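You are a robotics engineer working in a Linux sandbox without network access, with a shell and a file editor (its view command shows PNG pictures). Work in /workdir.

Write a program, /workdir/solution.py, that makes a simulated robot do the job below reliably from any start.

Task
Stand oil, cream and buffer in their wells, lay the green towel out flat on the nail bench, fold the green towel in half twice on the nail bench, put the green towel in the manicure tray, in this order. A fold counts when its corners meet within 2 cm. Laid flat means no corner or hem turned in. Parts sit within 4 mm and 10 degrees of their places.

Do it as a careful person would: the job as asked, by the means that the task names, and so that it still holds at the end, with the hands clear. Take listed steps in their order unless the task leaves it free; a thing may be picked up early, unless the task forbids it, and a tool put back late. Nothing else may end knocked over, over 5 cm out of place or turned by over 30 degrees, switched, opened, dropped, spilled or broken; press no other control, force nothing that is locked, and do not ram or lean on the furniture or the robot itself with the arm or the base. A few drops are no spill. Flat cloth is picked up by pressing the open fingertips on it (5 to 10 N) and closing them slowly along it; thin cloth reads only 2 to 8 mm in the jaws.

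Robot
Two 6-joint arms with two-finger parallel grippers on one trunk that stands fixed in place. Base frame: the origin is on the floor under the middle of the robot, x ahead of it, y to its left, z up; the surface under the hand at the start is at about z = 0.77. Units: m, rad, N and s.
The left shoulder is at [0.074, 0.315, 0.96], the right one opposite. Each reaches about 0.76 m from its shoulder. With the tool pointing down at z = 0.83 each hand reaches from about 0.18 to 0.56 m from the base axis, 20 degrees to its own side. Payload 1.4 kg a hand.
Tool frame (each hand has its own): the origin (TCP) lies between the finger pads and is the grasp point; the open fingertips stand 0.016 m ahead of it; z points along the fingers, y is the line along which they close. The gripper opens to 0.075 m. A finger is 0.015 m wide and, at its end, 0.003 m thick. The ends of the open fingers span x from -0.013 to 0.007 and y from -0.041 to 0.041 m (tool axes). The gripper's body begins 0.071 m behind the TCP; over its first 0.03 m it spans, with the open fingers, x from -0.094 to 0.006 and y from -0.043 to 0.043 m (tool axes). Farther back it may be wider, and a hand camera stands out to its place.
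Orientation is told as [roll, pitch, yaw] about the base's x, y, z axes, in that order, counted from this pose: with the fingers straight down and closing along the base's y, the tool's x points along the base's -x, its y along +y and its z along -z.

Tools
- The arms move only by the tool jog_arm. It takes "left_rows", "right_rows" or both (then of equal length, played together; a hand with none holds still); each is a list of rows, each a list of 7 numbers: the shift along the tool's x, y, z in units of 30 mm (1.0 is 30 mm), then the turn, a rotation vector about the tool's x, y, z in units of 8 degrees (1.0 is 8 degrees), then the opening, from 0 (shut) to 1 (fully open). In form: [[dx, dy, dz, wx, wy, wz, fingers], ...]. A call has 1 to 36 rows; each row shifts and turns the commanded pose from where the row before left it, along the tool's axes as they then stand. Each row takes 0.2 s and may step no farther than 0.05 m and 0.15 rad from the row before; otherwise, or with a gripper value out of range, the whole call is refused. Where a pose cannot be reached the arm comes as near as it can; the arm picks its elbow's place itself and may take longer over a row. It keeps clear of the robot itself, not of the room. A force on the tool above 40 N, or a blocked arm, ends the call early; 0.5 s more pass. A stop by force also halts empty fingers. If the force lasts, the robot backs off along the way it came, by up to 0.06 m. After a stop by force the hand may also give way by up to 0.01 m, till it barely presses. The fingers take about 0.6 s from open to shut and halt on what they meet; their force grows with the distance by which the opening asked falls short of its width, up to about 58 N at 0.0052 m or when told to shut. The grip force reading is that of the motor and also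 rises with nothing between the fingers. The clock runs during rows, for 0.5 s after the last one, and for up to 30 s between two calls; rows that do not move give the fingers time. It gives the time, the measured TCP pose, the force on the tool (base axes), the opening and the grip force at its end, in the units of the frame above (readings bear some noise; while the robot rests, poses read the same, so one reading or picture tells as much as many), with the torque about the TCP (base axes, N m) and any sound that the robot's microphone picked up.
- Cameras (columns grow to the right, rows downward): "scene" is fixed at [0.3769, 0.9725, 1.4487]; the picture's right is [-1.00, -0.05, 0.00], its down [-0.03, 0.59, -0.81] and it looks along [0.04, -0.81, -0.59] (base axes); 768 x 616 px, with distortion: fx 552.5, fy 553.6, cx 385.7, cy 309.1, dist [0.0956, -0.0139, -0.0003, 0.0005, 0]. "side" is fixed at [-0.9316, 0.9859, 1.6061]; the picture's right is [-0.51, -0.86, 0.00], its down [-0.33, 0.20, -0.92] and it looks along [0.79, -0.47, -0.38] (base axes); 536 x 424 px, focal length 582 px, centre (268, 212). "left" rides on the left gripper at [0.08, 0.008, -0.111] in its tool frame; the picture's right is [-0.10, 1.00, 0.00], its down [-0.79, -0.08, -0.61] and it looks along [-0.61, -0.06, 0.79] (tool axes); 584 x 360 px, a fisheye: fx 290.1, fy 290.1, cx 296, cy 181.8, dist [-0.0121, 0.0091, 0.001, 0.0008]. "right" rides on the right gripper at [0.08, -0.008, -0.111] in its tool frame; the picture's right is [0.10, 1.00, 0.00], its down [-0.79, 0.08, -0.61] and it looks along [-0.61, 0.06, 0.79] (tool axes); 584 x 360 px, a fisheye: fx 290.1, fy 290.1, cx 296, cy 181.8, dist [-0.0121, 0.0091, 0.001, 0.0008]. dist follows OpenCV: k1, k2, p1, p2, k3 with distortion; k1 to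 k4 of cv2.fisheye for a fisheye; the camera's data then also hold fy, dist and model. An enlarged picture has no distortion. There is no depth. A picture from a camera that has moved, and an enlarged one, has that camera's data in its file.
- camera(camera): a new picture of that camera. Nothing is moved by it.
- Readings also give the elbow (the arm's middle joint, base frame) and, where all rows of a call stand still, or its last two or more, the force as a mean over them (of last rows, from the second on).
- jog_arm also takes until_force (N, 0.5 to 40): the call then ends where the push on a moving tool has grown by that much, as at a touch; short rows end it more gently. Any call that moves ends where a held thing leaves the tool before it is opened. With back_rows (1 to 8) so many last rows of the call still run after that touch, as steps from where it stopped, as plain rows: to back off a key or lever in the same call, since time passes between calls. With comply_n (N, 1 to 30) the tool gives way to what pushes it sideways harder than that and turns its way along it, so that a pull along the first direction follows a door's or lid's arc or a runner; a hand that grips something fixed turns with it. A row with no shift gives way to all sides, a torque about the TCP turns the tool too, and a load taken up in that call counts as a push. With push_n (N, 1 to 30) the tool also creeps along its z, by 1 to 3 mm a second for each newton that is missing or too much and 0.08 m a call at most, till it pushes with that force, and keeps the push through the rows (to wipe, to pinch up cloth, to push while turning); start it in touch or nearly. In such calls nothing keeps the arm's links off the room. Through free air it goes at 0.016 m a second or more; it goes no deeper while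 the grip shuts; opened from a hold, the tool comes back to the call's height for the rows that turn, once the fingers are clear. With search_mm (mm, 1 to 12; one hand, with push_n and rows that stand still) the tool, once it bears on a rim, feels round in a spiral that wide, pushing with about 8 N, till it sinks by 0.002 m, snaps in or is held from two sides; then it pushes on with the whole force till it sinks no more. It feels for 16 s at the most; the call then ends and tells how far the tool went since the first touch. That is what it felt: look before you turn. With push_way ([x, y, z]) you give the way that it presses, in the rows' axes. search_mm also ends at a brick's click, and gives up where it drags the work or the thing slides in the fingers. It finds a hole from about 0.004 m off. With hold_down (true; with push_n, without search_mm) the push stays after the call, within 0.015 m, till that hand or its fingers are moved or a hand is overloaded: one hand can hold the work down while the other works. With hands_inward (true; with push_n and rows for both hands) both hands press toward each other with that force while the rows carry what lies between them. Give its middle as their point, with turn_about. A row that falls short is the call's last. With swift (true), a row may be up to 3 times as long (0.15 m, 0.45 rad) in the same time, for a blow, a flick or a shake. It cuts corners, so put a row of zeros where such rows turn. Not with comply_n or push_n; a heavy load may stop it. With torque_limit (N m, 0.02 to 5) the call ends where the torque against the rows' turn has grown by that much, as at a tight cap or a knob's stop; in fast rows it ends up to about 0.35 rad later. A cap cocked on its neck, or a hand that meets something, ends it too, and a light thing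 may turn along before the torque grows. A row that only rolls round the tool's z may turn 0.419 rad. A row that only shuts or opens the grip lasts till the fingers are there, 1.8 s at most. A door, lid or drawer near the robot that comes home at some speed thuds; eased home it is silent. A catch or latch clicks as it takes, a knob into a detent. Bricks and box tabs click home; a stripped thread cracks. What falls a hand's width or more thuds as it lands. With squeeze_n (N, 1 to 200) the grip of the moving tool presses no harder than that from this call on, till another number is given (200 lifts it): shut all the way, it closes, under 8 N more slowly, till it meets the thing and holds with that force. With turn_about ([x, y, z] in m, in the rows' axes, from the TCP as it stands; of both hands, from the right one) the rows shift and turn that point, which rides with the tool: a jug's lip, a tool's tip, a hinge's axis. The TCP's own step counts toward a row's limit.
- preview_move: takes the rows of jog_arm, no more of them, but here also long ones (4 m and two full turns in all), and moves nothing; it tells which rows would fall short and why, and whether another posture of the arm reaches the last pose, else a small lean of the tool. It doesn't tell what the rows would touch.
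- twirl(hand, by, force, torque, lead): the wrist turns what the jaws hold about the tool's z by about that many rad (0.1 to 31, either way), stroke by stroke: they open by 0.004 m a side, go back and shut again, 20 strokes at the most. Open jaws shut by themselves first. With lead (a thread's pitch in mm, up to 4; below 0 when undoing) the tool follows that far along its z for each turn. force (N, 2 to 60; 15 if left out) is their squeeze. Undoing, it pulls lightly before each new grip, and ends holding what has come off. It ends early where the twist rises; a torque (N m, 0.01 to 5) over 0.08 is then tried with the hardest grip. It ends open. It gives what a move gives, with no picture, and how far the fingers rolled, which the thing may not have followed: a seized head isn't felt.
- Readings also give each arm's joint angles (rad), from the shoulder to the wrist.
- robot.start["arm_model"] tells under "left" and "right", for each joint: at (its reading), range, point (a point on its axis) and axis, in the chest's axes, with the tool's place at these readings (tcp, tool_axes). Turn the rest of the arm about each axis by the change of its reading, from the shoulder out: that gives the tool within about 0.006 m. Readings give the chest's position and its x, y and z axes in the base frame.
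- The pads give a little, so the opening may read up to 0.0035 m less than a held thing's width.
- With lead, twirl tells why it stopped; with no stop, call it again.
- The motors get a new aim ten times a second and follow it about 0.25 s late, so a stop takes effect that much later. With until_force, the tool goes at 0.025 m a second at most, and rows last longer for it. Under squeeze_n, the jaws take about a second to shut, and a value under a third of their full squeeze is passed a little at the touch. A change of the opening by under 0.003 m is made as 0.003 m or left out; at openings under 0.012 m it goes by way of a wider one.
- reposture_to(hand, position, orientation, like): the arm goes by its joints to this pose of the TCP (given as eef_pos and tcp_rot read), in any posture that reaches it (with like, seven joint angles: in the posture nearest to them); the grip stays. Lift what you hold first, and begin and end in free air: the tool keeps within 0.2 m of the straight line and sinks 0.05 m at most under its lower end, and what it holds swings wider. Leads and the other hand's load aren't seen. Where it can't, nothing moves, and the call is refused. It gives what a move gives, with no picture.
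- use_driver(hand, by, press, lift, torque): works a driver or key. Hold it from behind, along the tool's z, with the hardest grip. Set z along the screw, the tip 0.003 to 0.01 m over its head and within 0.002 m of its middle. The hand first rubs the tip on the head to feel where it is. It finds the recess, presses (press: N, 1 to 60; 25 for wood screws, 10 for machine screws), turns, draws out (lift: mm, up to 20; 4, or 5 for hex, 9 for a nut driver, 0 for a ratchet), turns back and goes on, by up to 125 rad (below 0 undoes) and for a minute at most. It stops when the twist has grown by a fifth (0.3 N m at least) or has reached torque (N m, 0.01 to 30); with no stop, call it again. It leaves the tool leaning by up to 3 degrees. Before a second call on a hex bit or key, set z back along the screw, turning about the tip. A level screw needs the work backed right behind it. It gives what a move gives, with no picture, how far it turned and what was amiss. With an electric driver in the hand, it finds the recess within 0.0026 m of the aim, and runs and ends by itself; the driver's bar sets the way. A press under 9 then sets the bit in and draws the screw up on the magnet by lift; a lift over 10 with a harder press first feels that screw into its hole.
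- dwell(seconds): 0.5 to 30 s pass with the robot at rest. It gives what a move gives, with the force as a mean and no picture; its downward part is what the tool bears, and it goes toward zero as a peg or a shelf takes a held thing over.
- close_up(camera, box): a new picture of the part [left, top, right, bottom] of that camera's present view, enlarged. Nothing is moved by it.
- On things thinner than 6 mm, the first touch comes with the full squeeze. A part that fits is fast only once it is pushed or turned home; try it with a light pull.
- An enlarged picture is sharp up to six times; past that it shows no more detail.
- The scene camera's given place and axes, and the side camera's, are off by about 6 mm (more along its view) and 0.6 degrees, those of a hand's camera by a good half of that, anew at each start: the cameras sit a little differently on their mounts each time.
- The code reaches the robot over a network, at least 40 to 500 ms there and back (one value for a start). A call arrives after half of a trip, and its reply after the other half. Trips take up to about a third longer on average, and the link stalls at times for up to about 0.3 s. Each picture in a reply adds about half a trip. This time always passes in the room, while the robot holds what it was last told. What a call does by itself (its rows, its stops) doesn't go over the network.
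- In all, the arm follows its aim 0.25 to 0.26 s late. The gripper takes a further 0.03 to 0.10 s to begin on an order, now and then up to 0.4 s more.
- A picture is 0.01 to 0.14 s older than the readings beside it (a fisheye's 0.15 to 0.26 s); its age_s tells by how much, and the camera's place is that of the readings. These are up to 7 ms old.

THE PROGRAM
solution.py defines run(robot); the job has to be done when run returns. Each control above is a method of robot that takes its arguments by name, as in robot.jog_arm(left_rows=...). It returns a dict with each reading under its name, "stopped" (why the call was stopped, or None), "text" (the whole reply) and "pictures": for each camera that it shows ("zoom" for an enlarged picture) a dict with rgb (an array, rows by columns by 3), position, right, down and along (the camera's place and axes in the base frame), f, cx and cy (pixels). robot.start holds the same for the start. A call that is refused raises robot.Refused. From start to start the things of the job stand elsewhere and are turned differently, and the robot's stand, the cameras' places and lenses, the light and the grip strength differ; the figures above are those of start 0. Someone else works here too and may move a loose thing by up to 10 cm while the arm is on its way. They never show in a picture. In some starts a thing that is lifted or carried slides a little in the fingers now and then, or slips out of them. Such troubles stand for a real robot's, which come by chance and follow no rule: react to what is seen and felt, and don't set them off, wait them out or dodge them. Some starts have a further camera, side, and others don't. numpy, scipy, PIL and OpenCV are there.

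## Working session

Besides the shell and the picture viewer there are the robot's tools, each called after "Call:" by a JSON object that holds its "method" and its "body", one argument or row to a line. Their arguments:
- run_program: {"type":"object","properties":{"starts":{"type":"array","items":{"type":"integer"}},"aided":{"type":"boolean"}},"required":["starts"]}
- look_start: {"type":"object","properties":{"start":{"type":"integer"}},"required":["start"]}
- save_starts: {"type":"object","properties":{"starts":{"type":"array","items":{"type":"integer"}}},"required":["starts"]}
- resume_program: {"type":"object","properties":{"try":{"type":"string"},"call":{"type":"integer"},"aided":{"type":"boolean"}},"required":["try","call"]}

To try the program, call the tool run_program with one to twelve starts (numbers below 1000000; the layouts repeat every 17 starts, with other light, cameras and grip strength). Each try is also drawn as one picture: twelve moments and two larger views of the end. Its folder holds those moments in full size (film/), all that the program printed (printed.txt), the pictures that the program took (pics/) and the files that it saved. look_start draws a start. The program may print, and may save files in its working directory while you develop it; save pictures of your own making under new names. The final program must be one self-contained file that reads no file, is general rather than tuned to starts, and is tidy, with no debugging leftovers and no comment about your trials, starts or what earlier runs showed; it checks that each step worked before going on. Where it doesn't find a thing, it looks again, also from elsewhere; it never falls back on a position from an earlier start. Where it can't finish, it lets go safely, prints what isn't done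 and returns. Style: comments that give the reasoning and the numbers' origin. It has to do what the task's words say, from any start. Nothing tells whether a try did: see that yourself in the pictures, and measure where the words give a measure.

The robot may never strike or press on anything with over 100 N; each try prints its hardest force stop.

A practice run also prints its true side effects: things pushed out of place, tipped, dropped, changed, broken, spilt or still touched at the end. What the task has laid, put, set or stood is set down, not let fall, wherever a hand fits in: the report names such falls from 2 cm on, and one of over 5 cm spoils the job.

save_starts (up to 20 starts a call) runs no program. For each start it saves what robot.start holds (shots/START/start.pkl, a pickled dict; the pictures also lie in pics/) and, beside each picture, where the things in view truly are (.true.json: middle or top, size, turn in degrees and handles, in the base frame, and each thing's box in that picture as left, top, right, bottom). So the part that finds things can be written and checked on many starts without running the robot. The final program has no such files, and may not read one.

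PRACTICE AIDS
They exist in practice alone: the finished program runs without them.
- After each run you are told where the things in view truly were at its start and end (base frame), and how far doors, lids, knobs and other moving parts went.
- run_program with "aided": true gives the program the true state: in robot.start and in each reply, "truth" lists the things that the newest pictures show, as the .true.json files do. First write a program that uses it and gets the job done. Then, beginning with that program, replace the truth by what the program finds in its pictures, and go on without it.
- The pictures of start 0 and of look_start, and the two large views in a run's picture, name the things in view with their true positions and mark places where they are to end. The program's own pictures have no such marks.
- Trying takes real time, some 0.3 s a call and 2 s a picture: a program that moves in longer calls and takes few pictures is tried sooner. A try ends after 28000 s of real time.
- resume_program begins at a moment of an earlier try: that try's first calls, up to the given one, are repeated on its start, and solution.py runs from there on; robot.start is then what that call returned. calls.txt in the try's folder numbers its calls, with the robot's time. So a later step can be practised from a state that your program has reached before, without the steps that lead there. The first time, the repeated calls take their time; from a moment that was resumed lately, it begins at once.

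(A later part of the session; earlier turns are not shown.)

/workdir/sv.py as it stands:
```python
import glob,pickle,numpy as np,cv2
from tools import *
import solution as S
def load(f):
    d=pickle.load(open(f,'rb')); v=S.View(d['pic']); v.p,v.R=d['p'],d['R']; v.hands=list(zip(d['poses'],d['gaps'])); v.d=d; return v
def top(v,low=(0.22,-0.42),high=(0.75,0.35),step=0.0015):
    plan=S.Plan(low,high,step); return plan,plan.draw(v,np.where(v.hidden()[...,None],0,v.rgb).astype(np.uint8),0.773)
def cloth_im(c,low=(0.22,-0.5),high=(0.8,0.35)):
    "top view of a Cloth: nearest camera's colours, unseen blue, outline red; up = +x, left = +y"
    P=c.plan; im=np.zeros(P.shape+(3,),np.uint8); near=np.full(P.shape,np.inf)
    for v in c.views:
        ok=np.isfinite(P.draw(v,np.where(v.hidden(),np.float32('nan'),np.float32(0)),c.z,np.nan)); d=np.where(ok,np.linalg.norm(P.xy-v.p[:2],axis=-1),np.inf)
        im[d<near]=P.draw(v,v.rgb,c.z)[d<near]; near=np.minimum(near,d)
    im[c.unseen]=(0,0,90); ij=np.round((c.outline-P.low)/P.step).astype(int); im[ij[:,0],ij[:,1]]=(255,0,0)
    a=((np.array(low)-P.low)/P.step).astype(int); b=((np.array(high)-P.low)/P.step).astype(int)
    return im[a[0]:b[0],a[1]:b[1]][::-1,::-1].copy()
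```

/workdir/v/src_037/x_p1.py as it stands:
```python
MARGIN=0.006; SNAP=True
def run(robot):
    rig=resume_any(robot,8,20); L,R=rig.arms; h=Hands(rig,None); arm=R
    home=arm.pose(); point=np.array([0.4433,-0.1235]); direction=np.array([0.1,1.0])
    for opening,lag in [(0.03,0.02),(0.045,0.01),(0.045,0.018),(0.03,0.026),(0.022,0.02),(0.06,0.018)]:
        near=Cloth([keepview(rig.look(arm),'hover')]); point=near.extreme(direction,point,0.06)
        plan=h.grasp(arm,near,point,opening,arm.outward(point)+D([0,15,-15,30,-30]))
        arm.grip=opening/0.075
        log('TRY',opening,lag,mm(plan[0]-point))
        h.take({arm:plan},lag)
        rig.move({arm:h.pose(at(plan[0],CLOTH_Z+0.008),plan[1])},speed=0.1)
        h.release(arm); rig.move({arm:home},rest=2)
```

```bash
cd /workdir && cp -r src v/src_038 && for s in 52 61 64 57 51; do echo "== $s"; grep -E "folded|flat\?|PRINT|checkpoint|way in|enters|beyond| fold | mid |TROUBLE|^.*end$" runs/038_start$s/log.txt | cut -c1-330; done
```

```text
== 52
 177.0  509 #121 checkpoint stood
 225.9  795 #143 PRINT Trying again, as no corner trails within the left hand's reach
 384.7 1492 #230 flat? [403.5 268.5 405.8 271.1] [ 7.8  8.2 11.   8.4] area 1.033
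 384.7 1492 #230 checkpoint flat0
 417.7 1597 #249 folded once [423.1 146.9] fill 0.91 pairs 03:[4, -10, 9] 12:[10, -10, 0] [[451, -348, 15], [483, 62, 3], [473, 72, 3], [447, -338, 6]] open 0.51 top 0.791
 440.6 1641 #260  mid 8.1 held [43.7 60.8] [[454, -328, 15], [457, -153, 86], [447, -158, 77], [450, -320, 6]] open 0.30 top 0.876
 453.6 1690 #270 folded twice [215.9 150.3] fill 0.92 pairs 01:[-5, 2, -12] 02:[0, -14, -11] 03:[4, -8, 8] 12:[5, -16, 1] 13:[9, -10, 20] 23:[4, 6, 19] [[451, -336, 12], [456, -338, 24], [451, -322, 23], [447, -328, 4]] open 0.26 top 0.803
 453.6 1690 #270 checkpoint packet
 464.6 1713 #274  fold [ -1.3 -11.5] lean 13
 474.8 1760 #280  way in lean 0.23 [ 0.23 -0.27 -0.94] 15.6 77.9
 481.5 1796 #281  enters 8.8 [[564, 262, 18], [575, 271, 28], [570, 285, 28], [560, 266, 11]] open 0.23 top 0.851
 489.3 1831 #289 folded twice [219.5 163.5] fill 0.91 pairs 01:[-12, -8, -10] 02:[-7, -22, -10] 03:[4, -4, 7] 12:[5, -14, 0] 13:[16, 4, 17] 23:[11, 18, 17] [[563, 265, 18], [575, 273, 28], [570, 287, 28], [559, 269, 11]] open 0.27 top 0.805
 489.3 1831 #289  beyond [-104.7 -116.5] [114.9  46.9]
 502.4 1850 #294 PRINT The job is done.
 502.4 1850 #294 end
== 61
 254.2  725 #163 checkpoint stood
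 300.1  950 #184 PRINT Trying again, as no corner trails within the left hand's reach
 370.5 1279 #224 PRINT Trying again, as no corner trails within the left hand's reach
 547.9 2057 #309 flat? [413.  259.9 419.3 263.7] [12.1  4.1 21.2 13.8] area 1.042
 547.9 2057 #309 checkpoint flat0
 603.3 2251 #327 folded once [426.5 147. ] fill 0.90 pairs 03:[9, -13, 3] 12:[26, -12, -4] [[561, -349, 6], [571, 64, 3], [544, 76, 7], [552, -336, 3]] open 0.52 top 0.790
 626.7 2312 #337  mid 7.5 held [43.7 63.5] [[566, -330, 6], [556, -149, 83], [531, -157, 77], [557, -318, 3]] open 0.31 top 0.870
 639.9 2359 #347 folded twice [215.5 147.2] fill 0.94 pairs 01:[-1, 4, -14] 02:[27, -10, -14] 03:[9, -12, 5] 12:[28, -14, 0] 13:[10, -16, 19] 23:[-18, -2, 19] [[561, -338, 8], [562, -342, 22], [534, -328, 22], [552, -326, 3]] open 0.27 top 0.813
 639.9 2359 #347 checkpoint packet
 652.6 2381 #351  fold [-0.1 -0.7] lean 33
 662.9 2407 #357  way in lean 0.58 [ 0.55 -0.22 -0.81] 15.6 77.7
 668.3 2425 #358  enters 8.7 [[601, 173, 14], [600, 169, 30], [578, 192, 26], [593, 177, 9]] open 0.24 top 0.849
 676.5 2463 #366 folded twice [226.1 149.3] fill 0.94 pairs 01:[1, 3, -17] 02:[23, -20, -12] 03:[8, -5, 5] 12:[22, -23, 5] 13:[7, -8, 22] 23:[-15, 15, 17] [[601, 178, 14], [600, 175, 31], [578, 197, 26], [593, 183, 9]] open 0.27 top 0.815
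 676.5 2463 #366  beyond [-109.   -97.1] [116.1  53.1]
 692.9 2488 #371 PRINT The job is done.
 692.9 2488 #371 end
== 64
 389.4 1084 #270 checkpoint stood
 491.4 1493 #318 PRINT Trying again, as the towel is not where it was expected
 649.5 2119 #393 flat? [408.2 258.2 409.9 266. ] [ 7.9  3.7 17.2  7.1] area 1.022
 649.5 2119 #393 checkpoint flat0
 691.5 2262 #412 folded once [427. 150.] fill 0.86 pairs 03:[-7, -11, 4] 12:[-7, -9, 6] [[500, -356, 7], [509, 59, 9], [516, 68, 3], [507, -345, 3]] open 0.51 top 0.792
 715.6 2314 #421  mid 8.3 held [44.2 61.4] [[503, -346, 8], [489, -159, 92], [493, -155, 70], [511, -336, 3]] open 0.31 top 0.878
 730.5 2357 #431 folded twice [213.9 145.3] fill 0.96 pairs 01:[2, 5, -11] 02:[-9, -3, -12] 03:[-8, -9, 5] 12:[-11, -8, -1] 13:[-10, -14, 16] 23:[1, -6, 17] [[500, -354, 8], [498, -359, 19], [509, -351, 20], [508, -345, 3]] open 0.27 top 0.807
 730.5 2357 #431 checkpoint packet
 742.9 2378 #435  fold [-0.2 -2.1] lean 24
 753.9 2411 #441  way in lean 0.43 [ 0.41 -0.25 -0.88] 15.6 76.9
 760.4 2444 #442  enters 7.0 [[548, 268, 20], [539, 272, 27], [551, 288, 27], [555, 268, 12]] open 0.24 top 0.842
 770.0 2489 #450 folded twice [226.9 146. ] fill 0.95 pairs 01:[9, -7, -12] 02:[-2, -24, -11] 03:[-7, 0, 7] 12:[-11, -17, 1] 13:[-16, 7, 19] 23:[-5, 24, 18] [[548, 271, 16], [539, 278, 28], [550, 295, 27], [555, 271, 9]] open 0.26 top 0.810
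 770.0 2489 #450  beyond [-95.6 -99. ] [125.1  55.3]
 784.7 2515 #455 PRINT The job is done.
 784.7 2515 #455 end
== 57
 220.2  632 #158 checkpoint stood
 379.6 1369 #243 flat? [400.4 266.8 406.5 263.6] [ 7.7 13.3 17.8 14.5] area 0.989
 379.6 1369 #243 checkpoint flat0
 402.7 1433 #253 PRINT Trying again, as the towel does not come up in the fingers
 412.1 1454 #262 flat? [408.7 266.1 406.1 212. ] [25.2  7.5 13.3 38.6] area 0.972
 412.1 1454 #262 PRINT Trying again, as the towel no longer lies flat
 415.5 1465 #268 flat? [411.2 261.6 403.3 215.7] [26.7  9.7 13.9 33. ] area 0.967
 448.5 1564 #288 flat? [388.8 269.  410.6 268.4] [14.1 14.  15.8 13.3] area 0.963
 448.5 1564 #288 checkpoint flat1
 484.2 1700 #308 folded once [418.5 155.5] fill 0.88 pairs 03:[-8, 1, 5] 12:[9, 1, 9] [[451, 71, 8], [452, -345, 12], [443, -346, 3], [459, 70, 3]] open 0.50 top 0.787
 505.5 1750 #318  mid 7.9 held [42.1 62.8] [[440, -161, 85], [455, -334, 12], [445, -336, 3], [445, -165, 81]] open 0.32 top 0.871
 517.6 1798 #327 folded twice [212.8 158.7] fill 0.94 pairs 01:[6, -3, 17] 02:[15, -2, 22] 03:[-6, -20, -5] 12:[9, 1, 5] 13:[-12, -17, -22] 23:[-21, -18, -27] [[454, -351, 25], [448, -348, 8], [439, -349, 3], [460, -331, 30]] open 0.27 top 0.800
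 517.6 1798 #327 checkpoint packet
 528.4 1816 #331  fold [-0.1 -1.4] lean 14
 538.0 1864 #337  way in lean 0.25 [ 0.25 -0.27 -0.93] 15.6 76.4
 543.5 1903 #338  enters 14.0 [[497, 174, 31], [489, 173, 15], [483, 166, 9], [502, 194, 36]] open 0.24 top 0.849
 551.3 1953 #346 folded twice [220.4 167.6] fill 0.94 pairs 01:[9, 2, 16] 02:[14, 8, 22] 03:[-6, -22, -5] 12:[5, 6, 6] 13:[-15, -24, -21] 23:[-20, -30, -27] [[501, 211, 31], [492, 209, 15], [487, 203, 9], [507, 233, 36]] open 0.27 top 0.821
 551.3 1953 #346  beyond [-152.9 -110.7] [72.6 82.5]
 559.4 1972 #350  fold [ -3.2 -20.8] lean 4
 570.0 2025 #357  way in lean 0.08 [ 0.08 -0.28 -0.96] 15.6 80.2
 572.0 2038 #358  enters 16.7 [[474, 191, 45], [462, 186, 27], [457, 179, 21], [478, 212, 50]] open 0.24 top 0.857
 579.6 2072 #366 folded twice [214.  181.7] fill 0.89 pairs 01:[11, 10, 18] 02:[17, 17, 24] 03:[-6, -18, -3] 12:[6, 7, 6] 13:[-17, -28, -21] 23:[-23, -35, -27] [[479, 196, 33], [468, 186, 15], [462, 180, 9], [485, 214, 36]] open 0.27 top 0.834
 579.6 2072 #366  beyond [-124.6 -134.9] [98.  65.8]
 582.9 2082 #370 PRINT Stopped: the manicure tray cannot be made out
 582.9 2082 #370 PRINT Not done: oil, cream and buffer stood in their wells
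 582.9 2082 #370 end
== 51
 226.8  648 #156 checkpoint stood
 444.4 1586 #266 flat? [409.6 253.3 409.2 252.8] [13.2  5.1 21.5 14.9] area 1.005
 444.4 1586 #266 checkpoint flat0
 476.7 1704 #285 folded once [426.6 154.8] fill 0.85 pairs 03:[-1, 13, -8] 12:[-16, 6, 0] [[455, 75, 3], [444, -340, 3], [460, -347, 3], [456, 62, 11]] open 0.50 top 0.792
 502.2 1771 #296  mid 6.1 held [44.2 62. ] [[440, -136, 80], [450, -318, 3], [464, -324, 3], [445, -154, 116]] open 0.33 top 0.886
 515.6 1814 #306 folded twice [206. 141.] fill 0.97 pairs 01:[11, 7, 27] 02:[-4, 12, 25] 03:[4, 11, 11] 12:[-15, 5, -2] 13:[-7, 4, -16] 23:[8, -1, -14] [[460, -316, 30], [449, -322, 3], [464, -328, 5], [456, -326, 19]] open 0.27 top 0.805
 515.6 1814 #306 checkpoint packet
 527.4 1836 #310  fold [0.1 3.7] lean 9
 537.8 1877 #316  way in lean 0.15 [ 0.31  0.16 -0.94] 9.1 80.0
 544.6 1926 #317  enters 8.6 [[558, 334, 29], [533, 300, 32], [549, 303, 32], [545, 313, 35]] open 0.24 top 0.850
 553.5 1976 #325 folded twice [221.8 159.5] fill 0.95 pairs 01:[27, 32, -1] 02:[11, 30, -2] 03:[14, 21, -3] 12:[-16, -2, -1] 13:[-12, -11, -2] 23:[4, -9, -1] [[557, 335, 29], [530, 303, 30], [546, 305, 31], [542, 314, 32]] open 0.27 top 0.818
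 553.5 1976 #325  beyond [ -69.1 -146. ] [93.5 74.2]
 556.9 1982 #327 PRINT Trying again, as the hand has no room beside the towel
 561.8 1997 #332 folded twice [222.  159.3] fill 0.95 pairs 01:[27, 32, -1] 02:[11, 30, -2] 03:[14, 21, -3] 12:[-16, -2, -1] 13:[-12, -11, -2] 23:[4, -9, -1] [[557, 335, 29], [530, 303, 30], [546, 305, 31], [542, 314, 32]] open 0.27 top 0.818
 565.1 2003 #334 PRINT Trying again, as the hand has no room beside the towel
 570.1 2016 #339 folded twice [222.  159.3] fill 0.95 pairs 01:[27, 32, -1] 02:[11, 30, -2] 03:[14, 21, -3] 12:[-16, -2, -1] 13:[-12, -11, -2] 23:[4, -9, -1] [[557, 335, 29], [530, 303, 30], [546, 305, 31], [542, 314, 32]] open 0.27 top 0.818
 573.5 2021 #341 PRINT Trying again, as the hand has no room beside the towel
 573.5 2021 #341 PRINT Trying again, as the towel cannot be taken up
 580.1 2042 #347 PRINT Trying again, as the towel lies out of the right hand's reach
 586.2 2057 #353 PRINT Trying again, as the towel lies out of the right hand's reach
 591.6 2072 #359 PRINT Trying again, as the towel lies out of the right hand's reach
 597.3 2087 #365 PRINT Trying again, as the towel lies out of the right hand's reach
 603.3 2102 #371 PRINT Trying again, as the towel lies out of the right hand's reach
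 609.2 2119 #377 PRINT Trying again, as the towel lies out of the right hand's reach
 615.6 2135 #383 PRINT Trying again, as the towel lies out of the right hand's reach
 622.1 2152 #389 PRINT Trying again, as the towel lies out of the right hand's reach
 628.5 2170 #395 PRINT Trying again, as the towel lies out of the right hand's reach
 634.1 2185 #401 PRINT Trying again, as the towel lies out of the right hand's reach
 639.7 2200 #407 PRINT Trying again, as the towel lies out of the right hand's reach
 645.9 2214 #413 PRINT Trying again, as the towel lies out of the right hand's reach
 651.7 2229 #419 PRINT Trying again, as the towel lies out of the right hand's reach
 658.3 2247 #425 PRINT Trying again, as the towel lies out of the right hand's reach
 664.4 2263 #431 PRINT Trying again, as the towel lies out of the right hand's reach
 670.0 2277 #437 PRINT Trying again, as the towel lies out of the right hand's reach
 676.4 2290 #443 PRINT Trying again, as the towel lies out of the right hand's reach
 681.7 2302 #449 PRINT Trying again, as the towel lies out of the right hand's reach
 687.6 2315 #455 PRINT Trying again, as the towel lies out of the right hand's reach
 693.8 2329 #461 PRINT Trying again, as the towel lies out of the right hand's reach
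 700.1 2343 #467 PRINT Trying again, as the towel lies out of the right hand's reach
 705.7 2355 #473 PRINT Trying again, as the towel lies out of the right hand's reach
 711.4 2368 #479 PRINT Trying again, as the towel lies out of the right hand's reach
 717.0 2382 #485 PRINT Trying again, as the towel lies out of the right hand's reach
 717.0 2382 #485 PRINT Stopped: the towel does not come to lie flat
 724.0 2391 #486 PRINT Not done: the towel laid out flat; the towel folded twice; the towel put in the tray
 724.0 2391 #486 end
```

```bash
cd /workdir && for s in 52 61 64 57 51; do echo "== $s"; sed -n '/checkpoint packet/,/beyond/p' runs/038_start$s/log.txt | cut -c1-260; done; grep -n -i -B3 -A25 "loop" src/x_f3.py src/x_f4.py src/x_f5.py src/x_exp.py src/x_p1.py | head -120
```

```text
== 52
 453.6 1690 #270 checkpoint packet
 457.3 1697 #272  tray 354 [-0.1 -0.2  0. ] 0.0
 464.6 1713 #274  fold [ -1.3 -11.5] lean 13
 470.6 1730 #278  press left [-1.1  1.3 10.4] [0.5 0.8 9.3] lean 20 yaw -6 open 55
 473.4 1749 #279  shut left [ 10.6 -38.7  17.7] 9.0 
 474.8 1760 #280  took [('left', np.float64(9.0))] [[446, -352, 12], [450, -354, 24], [447, -337, 24], [443, -343, 4]] open 0.22 top 0.830
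 474.8 1760 #280  way in lean 0.23 [ 0.23 -0.27 -0.94] 15.6 77.9
 481.5 1796 #281  enters 8.8 [[564, 262, 18], [575, 271, 28], [570, 285, 28], [560, 266, 11]] open 0.23 top 0.851
 482.7 1801 #282  down [497.3 445.3 798.6] [[563, 264, 18], [575, 273, 28], [570, 287, 28], [559, 268, 11]] open 0.25 top 0.828
 489.3 1831 #289 folded twice [219.5 163.5] fill 0.91 pairs 01:[-12, -8, -10] 02:[-7, -22, -10] 03:[4, -4, 7] 12:[5, -14, 0] 13:[16, 4, 17] 23:[11, 18, 17] [[563, 265, 18], [575, 273, 28], [570, 287, 28], [559, 269, 11]] open 0.27 top 0.805
 489.3 1831 #289  beyond [-104.7 -116.5] [114.9  46.9]
== 61
 639.9 2359 #347 checkpoint packet
 644.5 2367 #349  tray 388 [-0.3  0.4  0. ] -0.04
 652.6 2381 #351  fold [-0.1 -0.7] lean 33
 658.5 2392 #355  press left [ 1.6 -0.2 12.5] [-1.6  0.4  7.8] lean 37 yaw -5 open 55
 661.4 2402 #356  shut left [ 17.6 -33.9  21. ] 8.7 
 662.9 2406 #357  took [('left', np.float64(8.7))] [[557, -350, 8], [558, -354, 23], [537, -331, 20], [550, -337, 3]] open 0.23 top 0.846
 662.9 2407 #357  way in lean 0.58 [ 0.55 -0.22 -0.81] 15.6 77.7
 668.3 2425 #358  enters 8.7 [[601, 173, 14], [600, 169, 30], [578, 192, 26], [593, 177, 9]] open 0.24 top 0.849
 669.5 2432 #359  down [524.4 354.4 798.8] [[601, 178, 14], [600, 175, 31], [578, 197, 26], [593, 183, 9]] open 0.25 top 0.829
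 676.5 2463 #366 folded twice [226.1 149.3] fill 0.94 pairs 01:[1, 3, -17] 02:[23, -20, -12] 03:[8, -5, 5] 12:[22, -23, 5] 13:[7, -8, 22] 23:[-15, 15, 17] [[601, 178, 14], [600, 175, 31], [578, 197, 26], [593, 183, 9]] open 0.27 top 0.815
 676.5 2463 #366  beyond [-109.   -97.1] [116.1  53.1]
== 64
 730.5 2357 #431 checkpoint packet
 734.6 2364 #433  tray 356 [0.1 0.  0. ] 0.0
 742.9 2378 #435  fold [-0.2 -2.1] lean 24
 749.4 2388 #439  press left [ 7.1 -7.5 16.9] [ 0.6 -0.5  2.6] lean 31 yaw -7 open 55
 752.3 2403 #440  shut left [ 11.  -29.3  15.8] 7.1 
 753.9 2410 #441  took [('left', np.float64(7.1))] [[498, -357, 8], [497, -362, 20], [509, -349, 19], [507, -348, 3]] open 0.23 top 0.838
 753.9 2411 #441  way in lean 0.43 [ 0.41 -0.25 -0.88] 15.6 76.9
 760.4 2444 #442  enters 7.0 [[548, 268, 20], [539, 272, 27], [551, 288, 27], [555, 268, 12]] open 0.24 top 0.842
 762.0 2453 #443  down [489.2 467.3 798.1] [[548, 271, 16], [539, 278, 28], [549, 295, 27], [555, 271, 9]] open 0.24 top 0.820
 770.0 2489 #450 folded twice [226.9 146. ] fill 0.95 pairs 01:[9, -7, -12] 02:[-2, -24, -11] 03:[-7, 0, 7] 12:[-11, -17, 1] 13:[-16, 7, 19] 23:[-5, 24, 18] [[548, 271, 16], [539, 278, 28], [550, 295, 27], [555, 271, 9]] open 0.26 top 0.810
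 770.0 2489 #450  beyond [-95.6 -99. ] [125.1  55.3]
== 57
 517.6 1798 #327 checkpoint packet
 520.8 1805 #329  tray 371 [-0.1  0.2  0. ] -0.05
 528.4 1816 #331  fold [-0.1 -1.4] lean 14
 533.8 1826 #335  press left [-0.4 -1.   5.7] [ 1.6 -2.4  7.1] lean 22 yaw -3 open 54
 536.6 1852 #336  shut left [  6.2 -31.1   6.5] 14.6 
 538.0 1864 #337  took [('left', np.float64(14.2))] [[451, -360, 25], [445, -355, 8], [436, -355, 3], [458, -339, 30]] open 0.25 top 0.826
 538.0 1864 #337  way in lean 0.25 [ 0.25 -0.27 -0.93] 15.6 76.4
 543.5 1903 #338  enters 14.0 [[497, 174, 31], [489, 173, 15], [483, 166, 9], [502, 194, 36]] open 0.24 top 0.849
 544.7 1911 #339  down [434.4 354.6 797.3] [[496, 179, 32], [487, 177, 15], [482, 171, 9], [501, 199, 36]] open 0.26 top 0.827
 551.3 1953 #346 folded twice [220.4 167.6] fill 0.94 pairs 01:[9, 2, 16] 02:[14, 8, 22] 03:[-6, -22, -5] 12:[5, 6, 6] 13:[-15, -24, -21] 23:[-20, -30, -27] [[501, 211, 31], [492, 209, 15], [487, 203, 9], [507, 233, 36]] open 0.27 top 0.821
 551.3 1953 #346  beyond [-152.9 -110.7] [72.6 82.5]
== 51
 515.6 1814 #306 checkpoint packet
 519.6 1823 #308  tray 337 [ 0.2 -0.2  0. ] -0.0
 527.4 1836 #310  fold [0.1 3.7] lean 9
 533.4 1845 #314  press left [ 5.3 -5.2 12.4] [ 0.3 -0.5  3.2] lean 20 yaw -2 open 55
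 536.2 1864 #315  shut left [ 11.1 -30.1  12.2] 9.0 
 537.8 1877 #316  took [('left', np.float64(8.6))] [[462, -321, 31], [450, -330, 3], [465, -337, 5], [457, -336, 19]] open 0.24 top 0.834
 537.8 1877 #316  way in lean 0.15 [ 0.31  0.16 -0.94] 9.1 80.0
 544.6 1926 #317  enters 8.6 [[558, 334, 29], [533, 300, 32], [549, 303, 32], [545, 313, 35]] open 0.24 top 0.850
 545.9 1935 #318  down [468.6 484.6 797.3] [[557, 335, 29], [532, 302, 31], [547, 305, 31], [543, 314, 33]] open 0.25 top 0.828
 553.5 1976 #325 folded twice [221.8 159.5] fill 0.95 pairs 01:[27, 32, -1] 02:[11, 30, -2] 03:[14, 21, -3] 12:[-16, -2, -1] 13:[-12, -11, -2] 23:[4, -9, -1] [[557, 335, 29], [530, 303, 30], [546, 305, 31], [542, 314, 32]] open 0.27 top 0.818
 553.5 1976 #325  beyond [ -69.1 -146. ] [93.5 74.2]
```

```bash
cd /workdir && ls runs/ | tail -40 && cat big.py && ls runs/038_start64 | tr '\n' ' ' && ls runs/026*; cat runs/026*/log.txt | cut -c1-250 | tail -30
```

```text
018_start1
018_start10
018_start12
018_start15
018_start2
018_start3
018_start8
019_start12
020_start12
021_start12
022_start12
023_start12
024_start12
025_start12
026_start12
027_start12
028_start12
029_start12
030_start12
031_start12
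032_start12
033_start12
034_start12
035_start12
036_start17
036_start20
036_start22
036_start31
036_start32
036_start44
037_start17
037_start20
037_start31
037_start32
037_start44
038_start51
038_start52
038_start57
038_start61
038_start64
"big.py cols width file...: raw pictures, larger"
import sys
from sv import *
ims=[]; W=int(sys.argv[2])
for pat in sys.argv[3:]:
  for f in sorted(glob.glob('runs/'+pat+'*.pkl')):
    v=load(f); t=v.d['towel']; z=W/v.rgb.shape[1]; im=cv2.resize(v.rgb,None,fx=z,fy=z,interpolation=cv2.INTER_AREA if z<1 else cv2.INTER_CUBIC)
    if t:
        C=np.array(t['own_corners'])@v.d['gauge'][0].T+v.d['gauge'][1]
        for k,q in enumerate(v.project(C)*z): cv2.putText(im,str(k),(int(q[0])-3,int(q[1])+4),0,0.4,(255,0,0),1)
    cv2.putText(im,f[5:-4],(4,14),0,0.45,(255,255,0),1); ims.append(im[:int(W*0.85)])
save(grid(ims,int(sys.argv[1])),'a.png'); print(len(ims))
calls.txt ck_flat0.pkl ck_packet.pkl ck_stood.pkl film film.png g015_oil.pkl g018_oil.pkl g024_cream.pkl g027_cream.pkl g033_buffer.pkl g036_buffer.pkl g039_buffer.pkl log.txt pics printed.txt s001_find_tray.pkl s002_look.pkl s003_look.pkl s004_look.pkl s005_look.pkl s006_look.pkl s007_look.pkl s008_look.pkl s009_look.pkl s010_track_tray.pkl s011_look.pkl s012_genexpr.pkl s013_look.pkl s014_look.pkl s016_look.pkl s017_look.pkl s019_track_tray.pkl s020_look.pkl s021_genexpr.pkl s022_look.pkl s023_look.pkl s025_look.pkl s026_look.pkl s028_track_tray.pkl s029_look.pkl s030_genexpr.pkl s031_look.pkl s032_look.pkl s034_look.pkl s035_look.pkl s037_look.pkl s038_look.pkl s040_track_tray.pkl s041_look.pkl s042_survey.pkl s043_survey.pkl s044_survey.pkl s045_survey.pkl s046_pinch.pkl s047_survey.pkl s048_survey.pkl s049_pinch.pkl s050_survey.pkl s051_survey.pkl s052_survey.pkl s053_survey.pkl s054_survey.pkl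 s055_survey.pkl s056_pinch.pkl s057_survey.pkl s058_survey.pkl s059_survey.pkl s060_survey.pkl s061_pinch.pkl s062_survey.pkl s063_survey.pkl s064_pinch.pkl s065_survey.pkl s066_survey.pkl s067_pinch.pkl s068_survey.pkl s069_survey.pkl s070_survey.pkl s071_survey.pkl s072_take_hem.pkl s073_take_hem.pkl s074_survey.pkl s075_survey.pkl s076_survey.pkl s077_survey.pkl s078_first_fold.pkl s079_first_fold.pkl s080_survey.pkl s081_survey.pkl s082_zoom.pkl s083_zoom.pkl s084_second_fold.pkl s085_second_fold.pkl s086_survey.pkl s087_survey.pkl s088_zoom.pkl s089_track_tray.pkl s090_into_tray.pkl s091_survey.pkl s092_survey.pkl s093_zoom.pkl s094_track_tray.pkl s095_look.pkl solution.py calls.txt
film
film.png
log.txt
pics
printed.txt
s001_survey.pkl
s002_survey.pkl
s003_first_fold.pkl
s004_first_fold.pkl
s005_survey.pkl
s006_survey.pkl
s007_second_fold.pkl
s008_corner.pkl
s009_corner.pkl
s010_corner.pkl
s011_corner.pkl
s012_corner.pkl
s013_corner.pkl
s014_corner.pkl
s015_corner.pkl
s016_survey.pkl
s017_into_tray.pkl
s018_shut.pkl
s019_enter.pkl
s020_down.pkl
s021_survey.pkl
solution.py
 396.2  424 #177 corners ([[7, 2, 4], [10, 34, 21], [11, 0, 17]], 'base', array([ 506.4, -308.8,  773. ]), 'max 41')
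 396.2  424 #177 want [-7.  5.] lag 0.007
 400.7  437 #179  pressed [-0.2  0.8  9.9] [0.7 0.1 3. ] [[515, -277, 22], [507, -309, 3], [513, -307, 7], [518, -308, 21]] open 0.27 top 0.810
 402.5  444 #180   slid [ 6.4 -3.9  7.6] [10.1 -1.   2.3] [[514, -277, 19], [506, -309, 3], [513, -306, 8], [517, -307, 19]] open 0.27 top 0.809
 404.2  453 #181   slid [2.1 0.6 7.8] [10.1 -1.4  1.6] [[510, -272, 20], [503, -304, 3], [509, -301, 8], [513, -302, 19]] open 0.27 top 0.809
 407.7  466 #184 corners ([[7, 2, 4], [10, 33, 22], [10, 0, 16]], 'base', array([ 504.4, -306.8,  773. ]), 'max 41')
 407.7  466 #184 want [-6.  5.] lag 0.007
 412.1  479 #186  pressed [ 1.5 -0.2  9.8] [ 0.9 -0.1  3.1] [[514, -276, 19], [504, -307, 3], [511, -305, 7], [514, -306, 21]] open 0.27 top 0.810
 413.8  488 #187   slid [ 4.6 -3.1  7.8] [ 9.1 -0.9  2. ] [[512, -275, 17], [503, -305, 3], [510, -303, 8], [513, -304, 18]] open 0.27 top 0.810
 415.5  499 #188   slid [ 1.5 -0.4  7.8] [10.3 -1.5  2.9] [[509, -272, 17], [500, -302, 3], [507, -300, 8], [511, -301, 18]] open 0.27 top 0.809
 418.8  515 #191 corners ([[6, 2, 4], [10, 31, 23], [10, -1, 16]], 'base', array([ 502.4, -305.8,  773. ]), 'max 40')
 418.8  515 #191 want [-6.  6.] lag 0.011
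 425.0  545 #194  pressed [1.4 0.7 8. ] [ 0.3 -1.6  5.1] [[514, -274, 20], [504, -305, 3], [511, -302, 7], [515, -304, 18]] open 0.27 top 0.810
 426.7  556 #195   slid [ 5.7 -4.6  6.4] [ 9.5 -2.5  3.2] [[513, -275, 18], [504, -304, 3], [511, -302, 7], [514, -303, 18]] open 0.27 top 0.809
 428.4  569 #196   slid [ 2.8 -0.3  6.6] [ 9.9 -1.8  3.1] [[511, -271, 18], [501, -299, 3], [508, -297, 7], [512, -299, 17]] open 0.27 top 0.809
 430.2  580 #197   slid [2.  0.7 6.4] [ 8.7 -1.8  2.4] [[510, -270, 18], [501, -298, 3], [507, -296, 7], [511, -298, 17]] open 0.27 top 0.809
 433.4  596 #200 corners ([[7, 2, 4], [12, 32, 23], [10, -1, 16]], 'base', array([ 501.4, -304.8,  773. ]), 'max 41')
 439.6  614 #204 corners ([[7, 2, 4], [12, 32, 23], [10, -1, 16]], 'base', array([ 501.4, -304.8,  773. ]), 'max 41')
 445.7  632 #206 packet [ 450.4 -198. ] [212.4 143.1] turn -3 [[513, -273, 26], [501, -305, 3], [508, -303, 7], [511, -306, 19]] open 0.27 top 0.809
 445.7  632 #206 pairs 03:[2, 33, 7] 12:[-7, -2, -4] 01:[12, 32, 23] 32:[3, -3, 12] max 41
 456.7  663 #209  fold [-0.2 -2.6] lean 17
 463.0  690 #213  press left [-1.   0.5  7.8] [ 2.5 -1.5  9.5] lean 23 yaw -3 open 55
 466.1  727 #215  shut left [  8.2 -32.    9.9] 7.8 
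 467.8  740 #216  took [('left', np.float64(7.6))] [[507, -290, 25], [490, -320, 3], [497, -319, 7], [500, -322, 20]] open 0.24 top 0.835
 471.5  775 #218  enters 7.6 [[538, -4, 25], [522, -35, 3], [529, -34, 7], [533, -36, 21]] open 0.23 top 0.850 
 473.8  796 #220  down [486.  209.9 794.9] [[538, 55, 25], [522, 23, 3], [530, 24, 7], [533, 22, 21]] open 0.25 top 0.824 
 479.9  829 #224 packet [484.6 143.4] [219.6 145.8] turn -10 [[538, 57, 25], [522, 26, 3], [530, 27, 7], [533, 25, 21]] open 0.27 top 0.804
 479.9  829 #224 pairs 03:[5, 32, 4] 12:[-8, -1, -4] 01:[16, 31, 22] 32:[3, -2, 14] max 41
 479.9  829 #224 corners ([[8, 1, 4], [16, 31, 22], [11, -1, 18]], 'base', array([522. ,  26.2, 773. ]), 'max 41')
 479.9  829 #224 end
```

```bash
cd /workdir && python3 big.py 2 700 '026_start12/s018' '026_start12/s019' '026_start12/s020' '026_start12/s021'; ls runs/038_start64/film; tail -32 runs/038_start64/calls.txt | cut -c1-150
```

```text
4
00_0s.png
01_31s.png
02_66s.png
03_103s.png
04_145s.png
05_190s.png
06_267s.png
07_331s.png
08_462s.png
09_632s.png
10_702s.png
11_785s.png
424 721.2 s jog_arm
425 723.0 s jog_arm
426 724.9 s jog_arm
427 728.7 s jog_arm
428 728.9 s camera
429 730.5 s jog_arm
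430 730.8 s camera
431 731.5 s close_up
432 734.6 s jog_arm
433 734.9 s close_up
434 742.9 s jog_arm
435 743.2 s camera
436 744.9 s jog_arm
437 746.0 s jog_arm
438 747.2 s jog_arm
439 749.4 s jog_arm
440 752.3 s jog_arm
441 753.9 s jog_arm
442 760.4 s jog_arm
443 762.0 s jog_arm
444 764.0 s jog_arm
445 765.5 s jog_arm
446 768.1 s jog_arm
447 768.5 s camera
448 770.0 s jog_arm
449 770.3 s camera
450 771.0 s close_up
451 773.9 s jog_arm
452 774.2 s close_up
453 777.9 s jog_arm
454 778.1 s camera
455 784.7 s jog_arm
```

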